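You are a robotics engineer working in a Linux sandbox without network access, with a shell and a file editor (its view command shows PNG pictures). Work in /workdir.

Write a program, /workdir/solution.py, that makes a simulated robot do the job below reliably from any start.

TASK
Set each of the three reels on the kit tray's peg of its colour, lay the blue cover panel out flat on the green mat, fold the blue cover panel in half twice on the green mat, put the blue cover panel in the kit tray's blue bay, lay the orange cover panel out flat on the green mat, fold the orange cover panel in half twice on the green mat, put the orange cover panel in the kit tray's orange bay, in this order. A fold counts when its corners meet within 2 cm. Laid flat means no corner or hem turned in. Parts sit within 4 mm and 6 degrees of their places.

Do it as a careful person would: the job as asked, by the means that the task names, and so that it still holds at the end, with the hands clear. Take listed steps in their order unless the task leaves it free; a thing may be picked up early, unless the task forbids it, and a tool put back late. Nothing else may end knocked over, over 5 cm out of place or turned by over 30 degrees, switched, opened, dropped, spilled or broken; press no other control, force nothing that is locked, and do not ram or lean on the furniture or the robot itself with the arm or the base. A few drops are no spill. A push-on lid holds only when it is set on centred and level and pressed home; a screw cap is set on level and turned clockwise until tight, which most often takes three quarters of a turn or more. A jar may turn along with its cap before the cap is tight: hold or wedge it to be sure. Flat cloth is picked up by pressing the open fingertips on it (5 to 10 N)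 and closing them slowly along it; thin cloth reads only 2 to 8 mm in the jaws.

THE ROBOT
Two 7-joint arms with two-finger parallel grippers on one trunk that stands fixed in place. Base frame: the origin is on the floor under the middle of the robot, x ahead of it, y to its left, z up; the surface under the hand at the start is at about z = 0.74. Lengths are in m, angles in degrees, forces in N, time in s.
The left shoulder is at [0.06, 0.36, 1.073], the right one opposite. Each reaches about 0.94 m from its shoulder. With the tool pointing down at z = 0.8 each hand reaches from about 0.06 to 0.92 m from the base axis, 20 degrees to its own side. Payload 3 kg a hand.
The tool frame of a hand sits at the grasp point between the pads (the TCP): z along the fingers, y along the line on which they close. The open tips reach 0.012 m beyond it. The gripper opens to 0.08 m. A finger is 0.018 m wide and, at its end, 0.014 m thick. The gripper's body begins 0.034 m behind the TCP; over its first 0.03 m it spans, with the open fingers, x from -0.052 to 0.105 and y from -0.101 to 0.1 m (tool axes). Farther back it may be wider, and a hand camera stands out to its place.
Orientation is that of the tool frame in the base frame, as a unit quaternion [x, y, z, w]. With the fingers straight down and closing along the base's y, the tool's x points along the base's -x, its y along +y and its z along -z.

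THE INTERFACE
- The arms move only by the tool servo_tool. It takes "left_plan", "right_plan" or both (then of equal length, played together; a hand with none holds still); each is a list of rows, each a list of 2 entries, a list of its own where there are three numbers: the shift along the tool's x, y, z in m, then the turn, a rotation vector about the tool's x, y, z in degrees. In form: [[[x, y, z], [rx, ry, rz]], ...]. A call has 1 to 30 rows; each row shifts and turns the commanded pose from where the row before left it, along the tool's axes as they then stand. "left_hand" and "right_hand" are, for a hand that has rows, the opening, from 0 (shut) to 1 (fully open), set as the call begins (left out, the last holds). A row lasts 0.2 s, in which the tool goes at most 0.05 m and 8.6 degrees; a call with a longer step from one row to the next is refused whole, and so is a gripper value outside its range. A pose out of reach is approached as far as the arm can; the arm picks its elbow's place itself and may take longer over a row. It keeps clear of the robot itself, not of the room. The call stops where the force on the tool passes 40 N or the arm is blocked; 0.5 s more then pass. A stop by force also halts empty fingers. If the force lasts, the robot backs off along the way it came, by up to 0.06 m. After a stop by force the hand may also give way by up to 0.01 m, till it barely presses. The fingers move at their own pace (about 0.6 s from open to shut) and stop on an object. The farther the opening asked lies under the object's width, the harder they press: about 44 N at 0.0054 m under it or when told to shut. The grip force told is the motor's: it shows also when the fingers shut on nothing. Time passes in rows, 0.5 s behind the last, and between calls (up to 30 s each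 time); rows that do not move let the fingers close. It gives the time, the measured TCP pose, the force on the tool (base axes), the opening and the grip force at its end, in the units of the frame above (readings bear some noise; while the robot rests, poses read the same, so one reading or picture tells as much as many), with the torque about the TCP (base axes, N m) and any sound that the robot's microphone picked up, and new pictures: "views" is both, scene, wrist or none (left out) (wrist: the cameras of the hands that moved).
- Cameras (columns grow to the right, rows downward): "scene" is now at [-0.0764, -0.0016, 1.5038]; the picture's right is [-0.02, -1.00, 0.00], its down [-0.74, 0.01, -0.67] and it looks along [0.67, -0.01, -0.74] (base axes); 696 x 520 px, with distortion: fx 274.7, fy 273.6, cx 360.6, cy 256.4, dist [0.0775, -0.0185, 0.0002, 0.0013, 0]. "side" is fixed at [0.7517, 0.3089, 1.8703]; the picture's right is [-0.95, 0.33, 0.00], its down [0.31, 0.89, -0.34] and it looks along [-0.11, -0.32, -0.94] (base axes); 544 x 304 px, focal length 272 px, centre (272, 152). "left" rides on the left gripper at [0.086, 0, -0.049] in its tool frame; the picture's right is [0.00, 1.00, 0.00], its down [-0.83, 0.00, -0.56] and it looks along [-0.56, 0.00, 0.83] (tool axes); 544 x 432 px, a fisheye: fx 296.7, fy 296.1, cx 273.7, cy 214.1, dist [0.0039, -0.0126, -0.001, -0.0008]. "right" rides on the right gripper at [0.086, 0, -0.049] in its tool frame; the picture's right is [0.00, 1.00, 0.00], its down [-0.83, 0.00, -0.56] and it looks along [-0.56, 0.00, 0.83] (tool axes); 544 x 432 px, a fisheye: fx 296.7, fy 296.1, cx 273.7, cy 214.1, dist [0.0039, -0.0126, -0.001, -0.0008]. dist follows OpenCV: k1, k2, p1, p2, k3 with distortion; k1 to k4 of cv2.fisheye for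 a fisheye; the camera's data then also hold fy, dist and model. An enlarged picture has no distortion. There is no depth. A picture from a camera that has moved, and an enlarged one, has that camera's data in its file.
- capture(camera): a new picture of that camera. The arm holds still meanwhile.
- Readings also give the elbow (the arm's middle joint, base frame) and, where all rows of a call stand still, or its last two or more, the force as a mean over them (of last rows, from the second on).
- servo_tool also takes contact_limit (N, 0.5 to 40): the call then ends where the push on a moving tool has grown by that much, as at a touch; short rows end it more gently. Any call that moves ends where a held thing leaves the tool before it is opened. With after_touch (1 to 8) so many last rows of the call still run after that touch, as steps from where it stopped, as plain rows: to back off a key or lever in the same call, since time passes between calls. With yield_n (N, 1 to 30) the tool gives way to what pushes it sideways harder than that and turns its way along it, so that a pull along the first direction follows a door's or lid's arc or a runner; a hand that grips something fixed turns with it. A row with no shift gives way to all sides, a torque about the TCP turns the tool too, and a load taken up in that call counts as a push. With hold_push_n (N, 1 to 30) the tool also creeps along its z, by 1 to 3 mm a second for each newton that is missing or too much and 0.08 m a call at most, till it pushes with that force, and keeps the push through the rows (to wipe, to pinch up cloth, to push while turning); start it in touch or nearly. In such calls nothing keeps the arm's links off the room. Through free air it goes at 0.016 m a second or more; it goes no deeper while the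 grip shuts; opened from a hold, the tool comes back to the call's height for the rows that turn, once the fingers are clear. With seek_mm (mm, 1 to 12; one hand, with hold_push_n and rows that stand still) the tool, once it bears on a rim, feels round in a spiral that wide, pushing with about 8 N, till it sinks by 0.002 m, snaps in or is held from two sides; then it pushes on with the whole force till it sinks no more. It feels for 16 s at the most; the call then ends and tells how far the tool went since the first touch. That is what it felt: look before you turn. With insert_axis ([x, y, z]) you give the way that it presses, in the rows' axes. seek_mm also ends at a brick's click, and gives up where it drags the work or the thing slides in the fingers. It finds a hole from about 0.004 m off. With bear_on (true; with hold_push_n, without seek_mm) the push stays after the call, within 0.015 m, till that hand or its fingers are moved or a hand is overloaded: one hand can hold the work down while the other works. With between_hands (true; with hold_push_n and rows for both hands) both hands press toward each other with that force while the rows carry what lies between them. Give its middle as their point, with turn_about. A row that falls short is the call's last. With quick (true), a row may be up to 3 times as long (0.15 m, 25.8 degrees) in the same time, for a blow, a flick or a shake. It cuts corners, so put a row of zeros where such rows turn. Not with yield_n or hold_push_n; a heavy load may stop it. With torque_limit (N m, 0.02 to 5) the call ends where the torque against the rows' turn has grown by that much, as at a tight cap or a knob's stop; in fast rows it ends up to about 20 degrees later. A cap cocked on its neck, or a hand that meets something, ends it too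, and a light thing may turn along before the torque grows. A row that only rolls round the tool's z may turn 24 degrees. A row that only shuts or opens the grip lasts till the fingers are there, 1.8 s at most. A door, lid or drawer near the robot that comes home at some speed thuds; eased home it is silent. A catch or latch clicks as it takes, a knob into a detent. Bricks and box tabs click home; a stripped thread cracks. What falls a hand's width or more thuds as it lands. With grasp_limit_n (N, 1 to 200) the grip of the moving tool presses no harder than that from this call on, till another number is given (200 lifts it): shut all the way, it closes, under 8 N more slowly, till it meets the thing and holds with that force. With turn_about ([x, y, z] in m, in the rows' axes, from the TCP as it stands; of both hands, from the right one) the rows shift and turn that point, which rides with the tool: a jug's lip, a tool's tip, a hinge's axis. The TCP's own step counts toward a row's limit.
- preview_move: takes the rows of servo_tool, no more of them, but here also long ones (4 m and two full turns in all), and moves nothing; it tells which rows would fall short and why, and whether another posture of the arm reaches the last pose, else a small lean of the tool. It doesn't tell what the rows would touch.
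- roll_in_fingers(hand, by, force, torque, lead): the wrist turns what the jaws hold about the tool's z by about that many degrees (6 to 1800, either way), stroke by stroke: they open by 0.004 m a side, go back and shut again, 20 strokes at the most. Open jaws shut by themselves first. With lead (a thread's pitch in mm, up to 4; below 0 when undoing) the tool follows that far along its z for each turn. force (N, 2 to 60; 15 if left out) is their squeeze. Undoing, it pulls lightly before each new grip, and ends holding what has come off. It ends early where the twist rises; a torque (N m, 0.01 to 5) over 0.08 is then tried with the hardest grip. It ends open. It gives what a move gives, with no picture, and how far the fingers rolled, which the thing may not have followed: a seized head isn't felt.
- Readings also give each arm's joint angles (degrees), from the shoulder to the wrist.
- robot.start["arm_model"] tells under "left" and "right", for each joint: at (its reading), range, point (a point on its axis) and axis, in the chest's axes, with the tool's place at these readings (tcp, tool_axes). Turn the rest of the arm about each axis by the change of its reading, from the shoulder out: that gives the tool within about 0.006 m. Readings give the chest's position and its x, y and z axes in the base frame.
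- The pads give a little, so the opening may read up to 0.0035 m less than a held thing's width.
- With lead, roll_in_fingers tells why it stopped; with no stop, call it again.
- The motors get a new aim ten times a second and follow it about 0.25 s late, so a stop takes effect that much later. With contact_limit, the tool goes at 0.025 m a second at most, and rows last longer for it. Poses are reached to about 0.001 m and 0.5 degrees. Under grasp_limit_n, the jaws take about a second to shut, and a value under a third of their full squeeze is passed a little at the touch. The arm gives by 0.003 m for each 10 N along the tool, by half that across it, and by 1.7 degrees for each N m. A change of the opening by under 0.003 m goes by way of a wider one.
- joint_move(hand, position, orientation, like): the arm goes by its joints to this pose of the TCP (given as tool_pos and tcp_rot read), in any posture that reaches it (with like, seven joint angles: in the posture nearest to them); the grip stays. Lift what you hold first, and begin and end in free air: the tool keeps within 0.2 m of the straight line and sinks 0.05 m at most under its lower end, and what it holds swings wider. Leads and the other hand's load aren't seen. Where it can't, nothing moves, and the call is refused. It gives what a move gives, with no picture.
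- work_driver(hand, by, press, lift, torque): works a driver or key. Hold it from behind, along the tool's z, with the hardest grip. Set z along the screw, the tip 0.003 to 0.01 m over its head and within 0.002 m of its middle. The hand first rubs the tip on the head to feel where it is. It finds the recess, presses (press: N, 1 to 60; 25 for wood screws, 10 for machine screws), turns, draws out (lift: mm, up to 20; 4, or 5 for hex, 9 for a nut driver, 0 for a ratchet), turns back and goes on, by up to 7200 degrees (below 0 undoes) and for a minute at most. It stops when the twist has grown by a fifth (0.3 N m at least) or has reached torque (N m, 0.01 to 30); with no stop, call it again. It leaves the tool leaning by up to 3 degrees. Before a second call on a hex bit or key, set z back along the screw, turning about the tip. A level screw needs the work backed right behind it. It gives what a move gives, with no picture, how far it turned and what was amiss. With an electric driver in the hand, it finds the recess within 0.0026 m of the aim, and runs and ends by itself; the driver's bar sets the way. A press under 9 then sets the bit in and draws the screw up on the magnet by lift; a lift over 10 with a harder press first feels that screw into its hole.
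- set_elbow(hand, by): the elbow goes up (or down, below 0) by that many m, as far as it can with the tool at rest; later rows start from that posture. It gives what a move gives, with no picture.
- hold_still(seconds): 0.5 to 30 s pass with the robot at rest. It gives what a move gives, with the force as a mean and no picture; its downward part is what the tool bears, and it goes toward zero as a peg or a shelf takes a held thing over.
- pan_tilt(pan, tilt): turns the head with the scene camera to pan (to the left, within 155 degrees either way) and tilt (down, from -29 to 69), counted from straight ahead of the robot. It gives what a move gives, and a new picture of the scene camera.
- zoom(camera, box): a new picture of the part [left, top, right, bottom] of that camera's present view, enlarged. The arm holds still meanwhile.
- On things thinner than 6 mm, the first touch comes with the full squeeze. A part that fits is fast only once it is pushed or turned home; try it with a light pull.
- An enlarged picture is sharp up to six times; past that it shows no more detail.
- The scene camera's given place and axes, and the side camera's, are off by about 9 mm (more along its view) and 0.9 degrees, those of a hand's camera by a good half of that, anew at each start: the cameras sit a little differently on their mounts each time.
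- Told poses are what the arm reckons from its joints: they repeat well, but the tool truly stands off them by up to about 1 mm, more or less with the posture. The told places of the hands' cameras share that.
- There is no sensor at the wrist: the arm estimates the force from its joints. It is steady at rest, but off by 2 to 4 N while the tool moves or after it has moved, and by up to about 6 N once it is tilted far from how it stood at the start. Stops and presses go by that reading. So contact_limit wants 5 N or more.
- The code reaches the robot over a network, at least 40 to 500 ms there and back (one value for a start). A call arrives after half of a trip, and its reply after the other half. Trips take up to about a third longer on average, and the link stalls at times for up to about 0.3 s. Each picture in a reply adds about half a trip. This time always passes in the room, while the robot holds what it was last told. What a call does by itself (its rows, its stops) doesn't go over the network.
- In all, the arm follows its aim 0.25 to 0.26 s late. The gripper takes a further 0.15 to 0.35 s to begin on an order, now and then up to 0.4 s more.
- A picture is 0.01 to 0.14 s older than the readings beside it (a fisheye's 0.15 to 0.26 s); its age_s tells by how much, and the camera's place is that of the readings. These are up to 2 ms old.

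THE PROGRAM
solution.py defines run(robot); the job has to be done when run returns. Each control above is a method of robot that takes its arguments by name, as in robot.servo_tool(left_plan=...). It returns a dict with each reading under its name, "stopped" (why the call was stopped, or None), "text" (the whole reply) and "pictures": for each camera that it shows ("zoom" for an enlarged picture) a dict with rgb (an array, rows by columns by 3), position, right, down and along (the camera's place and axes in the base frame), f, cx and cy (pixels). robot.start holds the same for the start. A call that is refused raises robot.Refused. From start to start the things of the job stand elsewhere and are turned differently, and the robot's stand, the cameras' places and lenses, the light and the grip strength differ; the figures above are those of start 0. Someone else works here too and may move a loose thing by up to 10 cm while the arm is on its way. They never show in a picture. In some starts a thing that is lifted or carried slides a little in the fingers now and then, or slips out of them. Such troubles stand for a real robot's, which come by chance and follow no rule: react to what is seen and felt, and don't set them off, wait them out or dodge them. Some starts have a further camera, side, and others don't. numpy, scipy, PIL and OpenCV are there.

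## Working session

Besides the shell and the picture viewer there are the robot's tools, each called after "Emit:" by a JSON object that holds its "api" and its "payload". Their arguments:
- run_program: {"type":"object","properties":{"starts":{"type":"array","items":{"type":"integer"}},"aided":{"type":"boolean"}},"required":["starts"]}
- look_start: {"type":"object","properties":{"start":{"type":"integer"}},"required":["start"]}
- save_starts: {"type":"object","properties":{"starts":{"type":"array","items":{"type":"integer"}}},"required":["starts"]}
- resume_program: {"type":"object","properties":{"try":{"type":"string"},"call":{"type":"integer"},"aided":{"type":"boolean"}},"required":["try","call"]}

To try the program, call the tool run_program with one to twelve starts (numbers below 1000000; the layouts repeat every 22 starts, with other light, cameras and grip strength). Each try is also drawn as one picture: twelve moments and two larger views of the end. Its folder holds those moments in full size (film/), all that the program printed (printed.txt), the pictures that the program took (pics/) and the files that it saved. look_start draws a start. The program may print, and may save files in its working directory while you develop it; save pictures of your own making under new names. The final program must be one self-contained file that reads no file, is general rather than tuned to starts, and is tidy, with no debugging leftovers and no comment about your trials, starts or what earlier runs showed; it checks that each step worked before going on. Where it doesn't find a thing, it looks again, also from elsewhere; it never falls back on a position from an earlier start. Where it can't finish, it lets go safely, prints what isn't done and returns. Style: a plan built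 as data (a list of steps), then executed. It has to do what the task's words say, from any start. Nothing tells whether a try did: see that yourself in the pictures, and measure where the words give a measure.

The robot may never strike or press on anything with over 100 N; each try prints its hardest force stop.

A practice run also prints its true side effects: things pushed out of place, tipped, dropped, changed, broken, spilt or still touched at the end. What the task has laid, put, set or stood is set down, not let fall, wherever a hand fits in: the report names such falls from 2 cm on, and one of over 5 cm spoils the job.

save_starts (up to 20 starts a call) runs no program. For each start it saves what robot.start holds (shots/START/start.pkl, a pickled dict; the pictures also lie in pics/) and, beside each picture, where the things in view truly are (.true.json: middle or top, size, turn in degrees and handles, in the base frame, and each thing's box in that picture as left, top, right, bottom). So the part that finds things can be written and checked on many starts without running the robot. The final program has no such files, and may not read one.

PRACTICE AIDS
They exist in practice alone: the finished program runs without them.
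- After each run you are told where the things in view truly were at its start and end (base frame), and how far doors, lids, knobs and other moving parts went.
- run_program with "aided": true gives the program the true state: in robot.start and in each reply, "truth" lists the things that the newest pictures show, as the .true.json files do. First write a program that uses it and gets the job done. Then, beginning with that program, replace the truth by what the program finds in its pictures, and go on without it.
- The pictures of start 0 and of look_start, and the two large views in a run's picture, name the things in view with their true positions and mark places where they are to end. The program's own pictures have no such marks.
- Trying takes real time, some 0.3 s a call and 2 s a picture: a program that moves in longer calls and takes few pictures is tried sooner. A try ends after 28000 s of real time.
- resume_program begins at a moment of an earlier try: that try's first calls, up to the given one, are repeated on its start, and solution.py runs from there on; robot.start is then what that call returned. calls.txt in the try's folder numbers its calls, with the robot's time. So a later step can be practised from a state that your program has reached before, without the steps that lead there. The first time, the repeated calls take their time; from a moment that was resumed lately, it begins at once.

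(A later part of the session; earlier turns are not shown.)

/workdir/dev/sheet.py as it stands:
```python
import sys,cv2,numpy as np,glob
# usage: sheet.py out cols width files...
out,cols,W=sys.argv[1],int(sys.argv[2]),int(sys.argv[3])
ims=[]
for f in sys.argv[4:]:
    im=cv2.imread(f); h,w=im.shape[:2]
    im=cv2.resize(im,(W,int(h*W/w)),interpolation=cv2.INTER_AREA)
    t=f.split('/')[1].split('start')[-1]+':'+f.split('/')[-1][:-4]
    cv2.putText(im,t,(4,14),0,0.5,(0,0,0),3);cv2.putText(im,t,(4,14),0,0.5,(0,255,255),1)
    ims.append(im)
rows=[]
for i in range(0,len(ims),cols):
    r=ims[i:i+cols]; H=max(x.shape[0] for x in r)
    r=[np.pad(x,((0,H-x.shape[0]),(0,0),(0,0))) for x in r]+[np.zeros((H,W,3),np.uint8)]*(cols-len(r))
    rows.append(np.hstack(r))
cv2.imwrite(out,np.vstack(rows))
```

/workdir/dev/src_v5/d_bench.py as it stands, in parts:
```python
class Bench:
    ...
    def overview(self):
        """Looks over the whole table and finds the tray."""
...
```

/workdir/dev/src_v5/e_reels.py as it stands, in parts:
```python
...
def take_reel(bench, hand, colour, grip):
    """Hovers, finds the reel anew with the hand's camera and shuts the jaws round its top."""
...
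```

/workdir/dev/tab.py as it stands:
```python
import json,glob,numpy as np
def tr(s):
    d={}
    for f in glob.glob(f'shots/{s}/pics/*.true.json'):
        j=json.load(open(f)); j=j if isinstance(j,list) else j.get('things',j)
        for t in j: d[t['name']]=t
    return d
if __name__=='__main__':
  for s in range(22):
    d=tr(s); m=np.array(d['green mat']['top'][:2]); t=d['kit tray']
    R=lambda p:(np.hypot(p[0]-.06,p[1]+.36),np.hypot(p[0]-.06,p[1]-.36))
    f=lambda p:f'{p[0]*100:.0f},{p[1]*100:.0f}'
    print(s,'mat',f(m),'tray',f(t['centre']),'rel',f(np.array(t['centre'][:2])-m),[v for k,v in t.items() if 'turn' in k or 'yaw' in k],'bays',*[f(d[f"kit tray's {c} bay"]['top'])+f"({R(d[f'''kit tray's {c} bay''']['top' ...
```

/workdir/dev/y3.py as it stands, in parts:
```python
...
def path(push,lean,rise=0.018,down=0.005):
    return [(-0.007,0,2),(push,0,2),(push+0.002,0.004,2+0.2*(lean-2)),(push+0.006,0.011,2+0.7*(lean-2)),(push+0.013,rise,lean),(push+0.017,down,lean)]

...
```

```bash
cd /workdir && for n in 2 6 16 19 10 21; do echo "== $n"; sed -n '/VARIANT/,/fold1\|END/p' runs/074_start$n/trace.txt | grep -v " jm " | sed -E 's/^\[[0-9]+ t[0-9]+ w[0-9]+\] (>> )?//' | cut -c1-200 | awk '!s[$0]++' | head -24; done
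```

```text
== 2
VARIANT blue {'limit': 200, 'depth': 0.03, 'clamp': 0.01}
see orange @176,320 yaw 9.8 size 295,347 area 0.988 diag 432,444 | F open 1.0 348,176,-2 281,510,-2 3,462,0 71,128,0 top3
press l:280,307,11 y10 r0.66 F4 w80.0 j6 [35]
slid l:389,270,11 y-6 r0.77 F7 w80.0
slide True to 292,309 -16
see orange @292,309 yaw -6.0 size 297,346 area 0.991 diag 431,444 | F open 1.0 420,125,-2 444,465,-2 164,493,-1 139,153,0 top2
see blue @-80,306 yaw 20.7 size 354,357 area 0.806 diag 437,340 | F open 1.0 -221,499,-47 -204,161,-7 76,187,2 33,526,-1 top2
press l:-59,336,11 y-69 r0.32 F7 w80.0 j6 [1]
slid l:-39,227,12 y-69 r0.35 F9 w80.0
slide True to -60,195 0
see blue @-67,252 yaw 9.8 size 311,297 area 0.814 diag 397,372 | F open 0.88 -218,397,-16 -193,107,-2 87,134,0 59,416,-1 top33
press l:53,262,12 y10 r0.43 F4 w80.0 j6 [36]
slid l:-9,371,12 y90 r0.38 F8 w80.0
slide True to -20,252 80
see blue @-57,288 yaw -26.7 size 310,282 area 0.722 diag 379,339 | F open 0.78 -221,298,-74 3,102,0 121,357,-2 -152,425,0 top27
press r:-43,158,13 y63 r0.67 F9 w79.6 j6 [36]
slid r:-24,109,13 y64 r0.64 F6 w80.0
slide True to -37,237 0
see blue @-47,246 yaw -26.5 size 330,299 area 0.882 diag 401,386 | F open 0.93 -216,217,-79 20,57,0 141,311,-2 -141,442,0 top22
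press r:-23,112,13 y63 r0.64 F5 w79.6 j6 [32]
slid r:-121,-84,13 y0 r0.43 F7 w79.2
slide True to -12,-6 -63
see blue @-69,61 yaw 30.4 size 298,348 area 0.949 diag 430,402 | F open 0.96 -213,150,-85 -123,-141,0 128,-17,0 -31,280,0 top10
press r:62,57,14 y30 r0.65 F4 w79.6 j6 [34]
== 6
VARIANT blue {'limit': 6, 'depth': 0.038, 'clamp': 0.005}
see orange @188,326 yaw -10.2 size 295,346 area 0.984 diag 431,444 | F open 1.0 304,130,-2 354,467,-2 76,516,-1 27,179,0 top2
press l:266,302,12 y-10 r0.65 F6 w80.0 j6 [33]
slid l:379,275,12 y-10 r0.77 F6 w80.0
slide True to 302,298 0
see orange @302,299 yaw -10.1 size 295,346 area 0.986 diag 431,444 | F open 1.0 417,103,-2 466,441,-2 188,489,-1 140,152,0 top3
see blue @-82,336 yaw 14.0 size 308,353 area 0.960 diag 436,399 | F open 1.0 -219,492,-54 -193,157,-4 85,197,-2 26,533,-1 top2
press r:-71,297,11 y104 r0.70 F7 w79.8 j6 [40]
slid r:-52,222,11 y104 r0.64 F4 w79.8
slide True to -62,260 0
see blue @-71,290 yaw 5.3 size 311,333 area 0.905 diag 391,425 | F open 0.94 -222,418,-29 -189,141,-3 85,146,0 46,459,-1 top28
press r:52,281,11 y185 r0.74 F6 w79.8 j6 [48]
slid r:99,271,11 y180 r0.76 F6 w79.8
slide True to -20,290 -5
see blue @-26,279 yaw 2.3 size 297,344 area 0.976 diag 430,430 | F open 1.0 -171,438,-2 -150,105,0 93,126,3 111,449,-1 top19
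press r:-19,129,13 y92 r0.58 F6 w79.8 j6 [30]
slid r:-12,-154,13 y90 r0.41 F6 w79.8
slide True to -12,-6 -2
see blue @-10,8 yaw 4.1 size 297,357 area 0.992 diag 435,429 | F open 1.0 -160,165,0 -143,-171,0 116,-121,8 122,171,2 top18
see blue @-11,8 yaw 4.1 size 296,356 area 0.987 diag 435,429 | F open 1.0 -160,165,0 -143,-171,0 116,-121,8 122,171,2 top18
see orange @302,299 yaw -10.2 size 296,346 area 0.986 diag 430,444 | F open 1.0 417,103,-2 466,441,-2 188,489,-1 140,152,0 top3
see blue @-11,8 yaw 4.0 size 296,356 area 0.987 diag 435,430 | F open 1.0 -160,165,0 -143,-171,0 116,-121,8 122,171,2 top18
see orange @302,299 yaw -10.0 size 296,346 area 0.986 diag 430,444 | F open 1.0 417,103,-2 466,441,-2 188,489,-1 140,152,0 top3
== lay the blue panel out flat on the mat False elbow-wall 0.29 elbowz 1.13
== 16
VARIANT blue {'limit': 6, 'depth': 0.038, 'clamp': 0.005}
see orange @151,256 yaw -5.3 size 296,347 area 0.989 diag 432,445 | F open 1.0 281,71,-2 302,412,-2 21,437,0 1,97,0 top2
press l:195,292,11 y-5 r0.63 F4 w79.9 j6 [30]
slid l:336,345,11 y-6 r0.77 F8 w79.9
slide True to 292,310 -1
see orange @292,309 yaw -6.1 size 297,347 area 0.993 diag 432,447 | F open 1.0 419,122,-2 445,463,-2 164,491,-1 139,151,0 top2
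see blue @-60,371 yaw 2.2 size 293,346 area 0.955 diag 437,403 | F open 1.0 -218,537,-20 -206,196,-6 75,202,-2 58,543,-1 top1
press r:-16,272,10 y92 r0.77 F3 w79.9 j6 [54]
slid r:4,219,10 y92 r0.74 F6 w79.9
slide True to -40,316 0
see blue @-44,330 yaw 4.7 size 291,345 area 0.946 diag 419,402 | F open 1.0 -205,482,-3 -182,154,-1 78,198,0 76,490,-1 top18
press r:2,254,10 y95 r0.76 F5 w79.9 j6 [52]
slid r:22,217,10 y95 r0.74 F6 w79.9
slide True to -24,291 0
see blue @-33,300 yaw 5.8 size 290,346 area 0.924 diag 413,409 | F open 0.96 -186,444,-2 -160,132,0 79,195,0 95,452,-1 top22
press r:-28,150,13 y96 r0.66 F4 w79.5 j6 [35]
slid r:-21,-154,12 y90 r0.47 F7 w79.9
slide True to -12,-6 -6
see blue @-40,29 yaw 17.3 size 293,347 area 0.891 diag 385,394 | F open 0.9 -220,138,-14 -107,-126,6 44,-27,0 54,193,2 top22
press l:44,-71,13 y-73 r0.63 F4 w79.9 j6 [30]
slid l:39,-124,13 y-90 r0.66 F8 w79.9
slide True to -12,-6 -17
see blue @-36,4 yaw 5.1 size 291,324 area 0.818 diag 368,381 | F open 0.84 -192,129,-2 -102,-135,7 67,-51,0 89,141,1 top26
press r:68,-37,13 y5 r0.60 F5 w79.9 j6 [28]
== 19
VARIANT blue {'limit': 200, 'depth': 0.03, 'clamp': 0.01}
see orange @167,385 yaw 6.4 size 295,346 area 0.987 diag 431,446 | F open 1.0 332,231,-2 283,569,-2 3,536,0 52,199,1 top2
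press l:161,354,11 y6 r0.64 F5 w80.0 j6 [32]
slid l:279,282,12 y-5 r0.77 F7 w80.0
slide True to 291,309 -12
see orange @284,311 yaw -1.3 size 294,347 area 0.983 diag 430,444 | F open 1.0 427,136,-2 424,478,-2 142,482,-1 145,145,0 top3
see blue @-75,346 yaw 7.1 size 297,349 area 1.004 diag 435,439 | F open 1.0 -219,504,-32 -191,167,-4 89,193,1 47,532,-1 top1
press r:-35,270,11 y97 r0.74 F4 w79.6 j6 [47]
slid r:-15,221,11 y97 r0.72 F6 w79.6
slide True to -54,295 0
see blue @-60,308 yaw 1.4 size 308,340 area 0.940 diag 417,440 | F open 0.98 -210,457,-5 -186,150,-2 91,140,0 70,480,0 top18
press l:70,311,12 y1 r0.56 F5 w80.0 j6 [33]
slid l:109,307,12 y-0 r0.60 F9 w80.0
slide True to -20,308 -1
see blue @-19,303 yaw 1.7 size 297,340 area 0.964 diag 429,439 | F open 1.0 -167,464,-2 -149,135,0 126,137,0 114,476,-1 top10
press l:26,155,14 y-88 r0.56 F7 w80.0 j6 [34]
slid l:27,-153,14 y-90 r0.75 F6 w80.0
slide True to -12,-6 -2
see blue @-4,12 yaw -4.5 size 301,351 area 0.988 diag 430,447 | F open 1.0 -139,190,0 -148,-142,0 127,-168,0 142,173,2 top11
see blue @-5,12 yaw -4.4 size 301,351 area 0.984 diag 430,447 | F open 1.0 -139,190,0 -148,-142,0 127,-168,0 142,173,2 top11
== lay the blue panel out flat on the mat True elbow-wall 0.30 elbowz 1.16
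press l:-118,20,15 y-184 r0.52 F8 w38.7 r:129,4,14 y177 r0.69 F7 w38.4 j6 [43, 50]
pinch TROUBLE the fingers did not get hold of the cloth l:-117,20,15 y-184 r0.52 F8 w0.0 r:130,4,14 y176 r0.69 F7 w1.8
fold_once TROUBLE the fingers did not get hold of the cloth l:-117,20,15 y-184 r0.52 F8 w0.0 r:130,4,14 y176 r0.69 F7 w1.8
== 10
VARIANT blue {'limit': 200, 'depth': 0.03, 'clamp': 0.01}
see orange @171,306 yaw 6.0 size 295,348 area 0.990 diag 432,444 | F open 1.0 335,149,-2 291,487,-2 10,459,1 54,121,0 top3
press l:106,258,12 y6 r0.66 F4 w80.0 j6 [35]
slid l:219,277,11 y-6 r0.77 F9 w80.0
slide True to 293,309 -12
see orange @248,309 yaw 10.8 size 283,345 area 0.849 diag 401,413 | F open 0.89 422,166,-2 349,500,-2 85,410,0 142,152,0 top37
press l:184,276,11 y11 r0.73 F4 w80.0 j6 [45]
slid l:215,260,11 y-6 r0.77 F6 w80.0
slide True to 287,273 -17
see orange @260,292 yaw 10.6 size 275,347 area 0.817 diag 395,400 | F open 0.86 430,149,-2 361,484,-2 105,386,-1 150,146,0 top27
press l:188,299,11 y11 r0.73 F4 w80.0 j6 [45]
slid l:220,290,11 y-6 r0.76 F6 w80.0
slide True to 286,263 -17
see blue @-90,304 yaw 3.9 size 297,349 area 1.005 diag 438,435 | F open 0.99 -213,474,-42 -207,134,-24 64,143,0 42,483,-1 top1
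press l:31,302,11 y4 r0.58 F6 w80.0 j6 [31]
slid l:100,294,11 y-0 r0.65 F7 w80.0
slide True to -20,304 -4
see blue @-21,309 yaw -1.5 size 296,348 area 0.997 diag 435,449 | F open 1.0 -160,482,-2 -161,142,0 121,133,0 122,474,-1 top1
press r:-15,159,14 y88 r0.67 F5 w79.8 j6 [37]
slid r:-1,-154,13 y90 r0.54 F6 w80.0
slide True to -12,-6 2
see blue @-8,-2 yaw -0.8 size 298,350 area 1.009 diag 439,450 | F open 1.0 -149,171,0 -146,-171,0 136,-175,0 131,166,2 top2
see blue @-8,-3 yaw -0.8 size 297,350 area 1.005 diag 438,450 | F open 1.0 -149,171,0 -146,-171,0 136,-175,0 131,166,2 top2
== lay the blue panel out flat on the mat True elbow-wall 0.35 elbowz 1.22
== 21
VARIANT blue {'limit': 6, 'depth': 0.046, 'clamp': 0.01}
see orange @198,256 yaw -22.9 size 296,346 area 0.985 diag 431,445 | F open 1.0 266,40,-2 389,359,-2 129,467,-1 6,150,0 top3
press l:235,295,12 y-23 r0.67 F4 w79.9 j6 [35]
slid l:338,337,12 y-12 r0.77 F9 w79.9
slide True to 307,292 11
see orange @309,291 yaw -12.0 size 296,346 area 0.984 diag 430,444 | F open 1.0 416,92,-2 476,428,-2 199,484,-1 140,151,0 top3
see blue @-81,321 yaw 16.1 size 315,360 area 0.965 diag 436,394 | F open 1.0 -222,482,-54 -192,147,-4 86,191,1 23,526,-1 top2
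press r:-62,296,12 y106 r0.77 F4 w79.7 j6 [53]
slid r:-44,221,12 y106 r0.71 F6 w79.7
slide True to -61,245 0
see blue @-74,279 yaw 5.4 size 317,325 area 0.894 diag 397,421 | F open 0.93 -222,411,-30 -192,128,-6 89,131,0 44,451,-1 top48
press l:56,282,12 y5 r0.49 F5 w79.9 j6 [40]
slid l:110,269,12 y0 r0.55 F8 w79.9
slide True to -20,279 -5
see blue @-26,283 yaw 0.5 size 304,330 area 0.915 diag 416,425 | F open 0.96 -171,432,-2 -159,128,0 114,117,0 111,446,-1 top30
press r:-14,143,14 y90 r0.67 F4 w79.7 j6 [35]
slid r:-2,-144,14 y90 r0.49 F6 w79.7
slide True to -12,-6 -1
see blue @-17,12 yaw 2.4 size 296,346 area 0.978 diag 435,439 | F open 1.0 -169,173,0 -145,-161,0 125,-153,0 113,185,2 top9
see blue @-18,11 yaw 2.2 size 296,345 area 0.973 diag 435,440 | F open 1.0 -169,173,0 -145,-161,0 125,-153,0 113,185,2 top9
== lay the blue panel out flat on the mat True elbow-wall 0.24 elbowz 1.13
press l:-128,7,15 y-177 r0.45 F7 w39.3 r:116,19,15 y183 r0.67 F5 w38.5 j6 [43, 47]
pinch l:-128,6,15 y-177 r0.45 F6 w1.8 r:116,18,15 y182 r0.67 F8 w1.8
gather 0,-14 0,13 3,17 0,-12 top 14
```

```bash
cd /workdir && rm -f dev/s.png; fs=""; for n in 6 16 19; do fs="$fs $(ls runs/074_start$n/my_*see_panel.png | sed -n '3,6p')"; done; echo $fs; python3 dev/sheet.py dev/s.png 4 480 $fs
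```

```text
runs/074_start6/my_072_see_panel.png runs/074_start6/my_080_see_panel.png runs/074_start6/my_088_see_panel.png runs/074_start6/my_096_see_panel.png runs/074_start16/my_065_see_panel.png runs/074_start16/my_074_see_panel.png runs/074_start16/my_083_see_panel.png runs/074_start16/my_091_see_panel.png runs/074_start19/my_102_see_panel.png runs/074_start19/my_112_see_panel.png runs/074_start19/my_120_see_panel.png runs/074_start19/my_128_see_panel.png
```

View /workdir/dev/s.png

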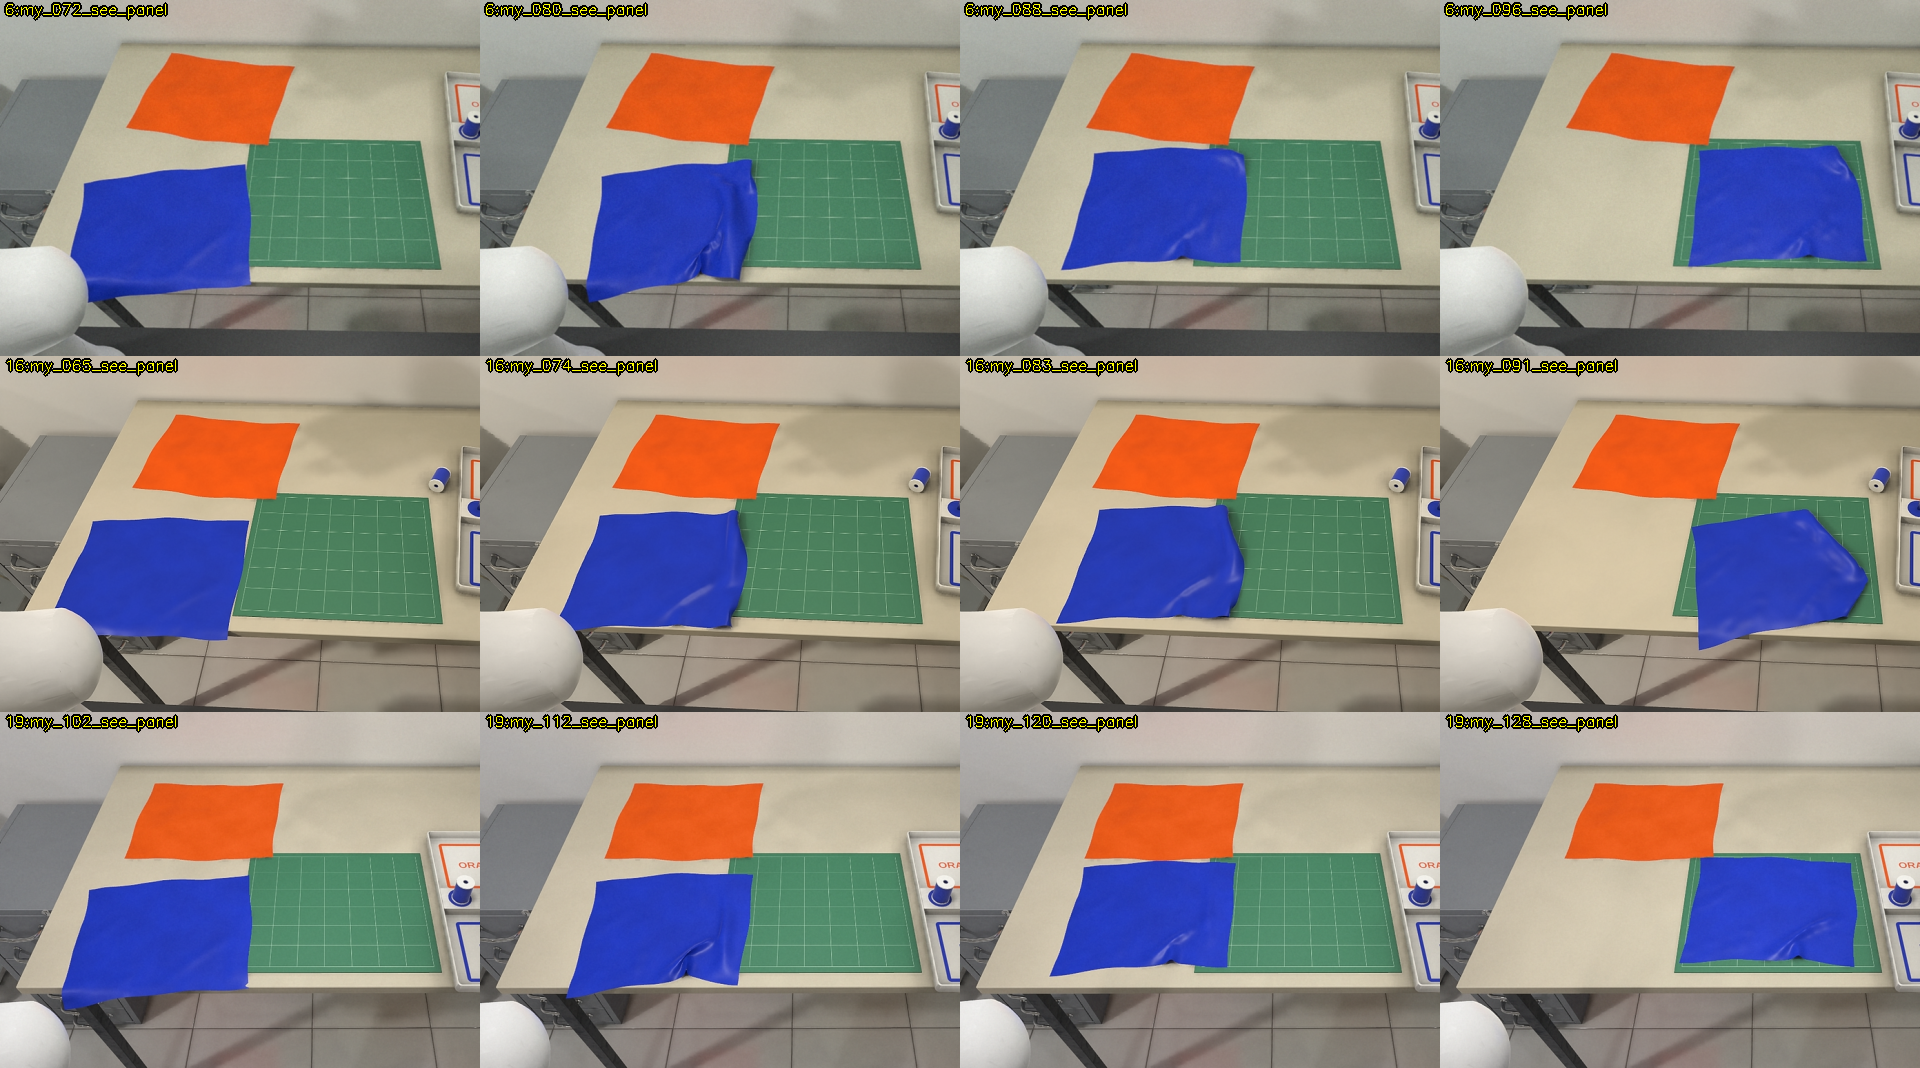

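```bash
cd /workdir && sed -n '/^def lay_flat/,/^def fold_once/p' dev/src_v4/g_cloth.py; for r in 072 073 074; do for f in $(ls -v runs/${r}_start*/trace.txt); do n=$(dirname $f | sed 's/.*start//'); if [ $r = 074 ] && echo " 2 6 16 19 10 21 " | grep -q " $n "; then continue; fi; echo "$r/$n: $(sed -n '1,/lay the blue/p' $f | grep -E 'see blue|lifted' | sed -E 's/.*see blue (@[^ ]*) yaw ([^ ]*) size [^ ]* area ([^ ]*).*top([0-9]+)/\1 y\2 a\3 t\4;/; s/.*lifted/PEEL/' | head -5 | tr '\n' ' ' | cut -c1-170)"; done; done
```

```text
def lay_flat(bench, colour):
    """Draws the panel from its place on the table onto the mat, till it lies there open and square."""
    arms, mat = bench.arms, bench.mat
    arms.park()
    for _ in range(3 * (colour == 'blue')):
        other = see_panel(bench, 'orange')
        if (other.rim - mat)[:, 0].min() > 0.125 and bench.on_mat(other.rim).max() < 0.005:
            break
        bring(bench, other, mat + (0.285, 0.39), beyond=mat[0] + 0.10)
    for _ in range(10):
        sheet = see_panel(bench, colour)
        x, y = sheet.middle - mat
        if bench.on_mat(sheet.rim).min() > -0.012:
            if not see_panel(bench, colour, whole_table=False).is_flat():
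                raise Trouble(f'the {colour} panel does not lie open')
            return
        if bench.on_mat(sheet.rim).max() < 0.006:
            if abs(x) < 0.03 and bench.on_mat(sheet.rim).max() < -0.016:
                draw_onto_mat(bench, sheet)
            else:
                bring(bench, sheet, mat + (0, 0.405))
        elif abs(x) < 0.05 and y < 0.335:
            bring(bench, sheet, mat)
        else:
            bring(bench, sheet, mat + (-0.015, min(y, 0.315)))
    raise Trouble(f'the {colour} panel does not come onto the mat')


def fold_once(bench, colour):
072/18: @-94,314 y4.9 a0.986 t2; @-18,323 y-4.0 a0.997 t1; @2,2 y0.1 a1.012 t2; @2,1 y0.1 a1.007 t2; @2,1 y0.1 a1.007 t2; 
072/40: @-93,315 y5.0 a0.980 t2; @-18,321 y-3.4 a0.995 t1; @2,3 y0.6 a1.012 t2; @1,3 y0.7 a1.008 t2; @1,2 y0.5 a1.008 t2; 
072/62: @-94,314 y5.1 a0.984 t2; @-17,321 y-3.9 a0.995 t1; @2,3 y-0.2 a1.015 t2; @2,3 y-0.5 a1.009 t2; @2,3 y-0.5 a1.009 t2; 
072/84: @-94,315 y4.7 a0.984 t2; @-18,320 y-1.9 a0.999 t1; @3,3 y0.2 a1.013 t2; @2,2 y0.1 a1.008 t2; @2,2 y0.0 a1.008 t2; 
072/106: @-94,315 y4.6 a0.981 t2; @-19,319 y-2.1 a0.995 t1; @3,3 y-0.2 a1.008 t3; @2,3 y-0.3 a1.004 t3; @2,3 y-0.2 a1.004 t3; 
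072/128: @-94,314 y4.9 a0.983 t2; @-18,321 y-2.9 a0.997 t1; @4,3 y-0.3 a1.014 t3; @3,4 y-0.4 a1.009 t3; @3,4 y-0.4 a1.009 t3; 
072/150: @-93,315 y4.7 a0.984 t2; @-18,321 y-2.2 a1.000 t1; @3,4 y-0.3 a1.016 t3; @3,4 y-0.3 a1.009 t3; @3,4 y-0.3 a1.009 t3; 
072/172: @-94,314 y5.1 a0.982 t2; @-18,320 y-2.5 a0.994 t1; @4,4 y0.2 a1.013 t2; @4,3 y0.2 a1.008 t2; @4,3 y0.2 a1.009 t2; 
072/194: @-95,314 y4.8 a0.980 t2; @-18,321 y-2.8 a0.992 t1; @-1,3 y1.3 a1.005 t3; @-2,3 y1.2 a1.003 t3; @-2,3 y1.2 a1.003 t3; 
072/216: @-94,314 y4.8 a0.983 t2; @-18,320 y-3.0 a0.996 t1; @3,3 y0.1 a1.014 t2; @3,3 y0.1 a1.009 t2; @2,3 y0.1 a1.009 t2; 
072/238: @-93,315 y4.7 a0.983 t2; @-19,321 y-1.9 a0.999 t1; @3,1 y-0.2 a1.012 t2; @3,0 y-0.2 a1.008 t2; @3,0 y-0.2 a1.007 t2; 
072/260: @-94,315 y4.9 a0.982 t2; @-18,321 y-2.9 a0.996 t1; @2,5 y0.1 a1.011 t3; @1,6 y0.1 a1.007 t3; @1,6 y0.1 a1.007 t3; 
073/0: @-80,320 y-4.7 a1.016 t1; @-14,318 y-0.8 a1.000 t1; @2,3 y1.0 a1.017 t2; @1,2 y0.8 a1.010 t2; 
073/1: @-84,331 y2.7 a0.996 t1; @-17,322 y-2.4 a0.999 t1; @3,2 y-0.8 a1.016 t2; @2,1 y-0.8 a1.010 t2; 
073/2: @-80,307 y20.4 a0.800 t2; @7,424 y-6.7 a0.876 t13; PEEL @-17,9 y-7.2 a1.002 t9; @-19,8 y-7.2 a0.998 t9; 
073/3: @-87,309 y0.9 a1.007 t2; @-16,314 y-2.3 a0.994 t1; @-3,5 y1.8 a1.008 t4; @-4,4 y1.8 a1.002 t4; 
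073/4: @-88,304 y11.6 a0.956 t2; @-15,322 y-8.7 a0.986 t1; @-3,7 y2.6 a1.001 t5; @-3,6 y2.4 a0.997 t5; 
073/5: @-75,351 y3.2 a1.006 t2; @-0,408 y-0.7 a0.997 t8; PEEL @-5,-5 y0.7 a0.982 t13; @-5,-5 y0.9 a0.978 t13; 
073/6: @-81,336 y14.0 a0.960 t2; @0,414 y-2.5 a0.970 t7; @0,414 y-2.5 a0.967 t7; PEEL @-9,-6 y-2.2 a0.993 t12; 
073/8: @-70,335 y-3.5 a1.003 t1; @-14,315 y-0.3 a0.996 t1; @4,5 y-0.9 a1.009 t3; @4,4 y-0.9 a1.004 t3; 
073/10: @-90,304 y3.8 a1.006 t1; @-16,310 y-2.5 a0.997 t1; @-7,9 y3.6 a1.003 t2; @-8,9 y3.6 a0.999 t2; 
073/11: @-57,355 y-1.7 a0.966 t2; @-16,407 y-1.0 a0.999 t0; PEEL @-7,-11 y2.8 a1.000 t13; @-8,-12 y2.7 a0.995 t13; 
073/13: @-68,358 y-0.4 a0.927 t2; @-20,407 y-1.3 a0.990 t0; PEEL @-5,15 y5.0 a0.963 t23; @-5,15 y4.8 a0.958 t23; 
073/15: @-75,331 y20.6 a0.927 t2; @2,419 y-5.2 a0.958 t22; PEEL @-5,13 y-2.9 a0.949 t21; @-4,12 y-2.8 a0.943 t21; 
074/0: @-79,319 y-4.8 a1.016 t1; @-19,316 y-0.7 a1.001 t1; @-10,-1 y-0.6 a1.016 t3; @-11,-2 y-0.5 a1.008 t3; 
074/1: @-84,331 y3.0 a0.996 t1; @-22,320 y-2.2 a0.999 t1; @-13,-3 y0.8 a1.016 t2; @-13,-2 y0.5 a1.010 t2; 
074/4: @-88,303 y11.5 a0.955 t2; @-71,273 y5.6 a0.995 t2; @-19,280 y-3.3 a0.991 t2; @-24,1 y5.5 a0.999 t3; @-18,-3 y3.5 a0.993 t3; 
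074/5: @-75,351 y3.1 a1.006 t2; @-54,315 y1.9 a0.988 t10; @-19,314 y0.0 a0.994 t3; @-3,-0 y-3.4 a1.004 t4; @-3,0 y-3.3 a1.001 t4; 
074/12: @-61,351 y-2.1 a1.004 t1; @-19,318 y-0.5 a1.002 t1; @-11,-3 y0.3 a1.015 t3; @-12,-3 y0.2 a1.008 t3; 
074/13: @-68,358 y-0.5 a0.927 t2; @-56,326 y-1.9 a0.978 t1; @-28,317 y-0.4 a0.993 t1; @-16,-1 y1.1 a1.011 t3; @-17,-1 y0.9 a1.005 t3; 
```

```bash
cd /workdir && python3 - <<'EOF'
import sys; sys.path.insert(0,'dev')
from tab import tr
import numpy as np
for n in range(22):
    d=tr(n); m=np.array(d['green mat']['top'][:2])
    C=(np.array(d['blue cover panel']['own_corners'])[:,:2]-m)*1000; O=(np.array(d['orange cover panel']['own_corners'])[:,:2]-m)*1000
    print(n,(m*100).round(1),'blue',' '.join(f'{c[0]:.0f},{c[1]:.0f}' for c in C),'| orange',' '.join(f'{c[0]:.0f},{c[1]:.0f}' for c in O))
EOF
```

```text
0 [59.   1.5] blue -206,502 -213,162 52,135 74,476 | orange 369,156 335,495 54,475 88,137
1 [ 44.  -13.5] blue -214,501 -208,161 63,165 48,506 | orange 337,207 253,537 -22,476 62,146
2 [44.   6.5] blue -221,497 -204,159 76,185 33,524 | orange 348,174 281,508 3,460 71,126
3 [54.  -3.5] blue -214,485 -210,144 57,138 54,480 | orange 323,149 258,484 -20,437 45,103
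4 [49.   1.5] blue -221,483 -207,144 65,159 35,499 | orange 294,139 388,467 119,552 26,225
5 [54.  -3.5] blue -218,517 -203,177 78,185 58,526 | orange 303,142 380,474 107,545 30,213
6 [44.  -3.5] blue -221,493 -194,158 84,198 25,534 | orange 303,131 353,468 75,517 26,180
7 [44.  -3.5] blue -216,503 -208,163 72,179 42,519 | orange 351,159 286,494 8,447 73,113
8 [54.  -3.5] blue -202,514 -212,173 66,154 79,495 | orange 316,66 364,403 87,451 38,114
9 [49.   1.5] blue -198,546 -213,207 50,172 81,512 | orange 281,133 388,457 122,551 20,225
10 [59.  -8.5] blue -213,473 -208,133 63,142 41,482 | orange 334,148 290,486 9,458 53,120
11 [49.   1.5] blue -208,532 -211,191 68,179 72,520 | orange 372,205 258,526 -10,439 105,118
12 [49.  -8.5] blue -199,525 -202,183 79,173 82,514 | orange 294,172 338,510 60,555 16,217
13 [49.   1.5] blue -212,534 -208,194 51,184 52,526 | orange 380,121 320,457 41,415 102,81
14 [49.   1.5] blue -212,528 -212,187 65,176 68,517 | orange 381,196 316,530 38,484 103,151
15 [49.   1.5] blue -221,496 -185,162 93,211 24,545 | orange 334,172 287,509 7,478 54,141
16 [49.   1.5] blue -218,537 -206,196 75,202 58,543 | orange 281,71 302,412 21,437 1,97
17 [49.   1.5] blue -218,502 -207,163 71,188 31,527 | orange 273,146 317,484 39,528 -5,190
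18 [49.  -8.5] blue -218,483 -209,143 57,153 34,494 | orange 299,159 337,498 58,537 20,198
19 [54.  -3.5] blue -219,502 -191,165 89,191 47,530 | orange 332,229 283,567 3,534 52,197
20 [59.   1.5] blue -213,486 -203,147 48,133 53,474 | orange 409,201 288,519 22,426 143,107
21 [49.   1.5] blue -221,482 -191,147 87,191 24,526 | orange 267,40 390,359 130,467 7,150
```

```bash
cd /workdir && rm -f dev/s.png; ls runs/074_start16/ | head -30; python3 - <<'EOF'
import cv2,glob,numpy as np
fs=sorted(glob.glob('/workdir/runs/074_start16/my_*take_reel.png'))[:3]+sorted(glob.glob('/workdir/runs/074_start16/my_*overview.png'))[1:2]
ims=[]
for f in fs:
    im=cv2.imread(f); h,w=im.shape[:2]; print(f,im.shape)
    if 'take' in f: im=im[h//2-110:h//2+110,w//2-130:w//2+130]
    else: im=im[int(h*.25):int(h*.7),int(w*.5):int(w*.9)]
    ims.append(cv2.resize(im,(480,400),interpolation=cv2.INTER_CUBIC))
cv2.imwrite('/workdir/dev/s.png',np.hstack(ims))
EOF
```

```text
calls.txt
film
film.png
log.pkl
my_003_calibrate.png
my_004_calibrate.png
my_006_calibrate.png
my_009_calibrate.png
my_011_calibrate.png
my_013_overview.png
my_015_take_reel.png
my_022_overview.png
my_025_take_reel.png
my_030_mount_reel.png
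my_036_mount_reel.png
my_038_overview.png
my_040_take_reel.png
my_045_mount_reel.png
my_051_mount_reel.png
my_053_overview.png
my_054_overview.png
my_055_overview.png
my_056_see_panel.png
my_064_see_panel.png
my_065_see_panel.png
my_074_see_panel.png
my_083_see_panel.png
my_091_see_panel.png
my_099_see_panel.png
my_108_see_panel.png
/workdir/runs/074_start16/my_015_take_reel.png (432, 544, 3)
/workdir/runs/074_start16/my_025_take_reel.png (432, 544, 3)
/workdir/runs/074_start16/my_040_take_reel.png (432, 544, 3)
/workdir/runs/074_start16/my_022_overview.png (517, 696, 3)
```

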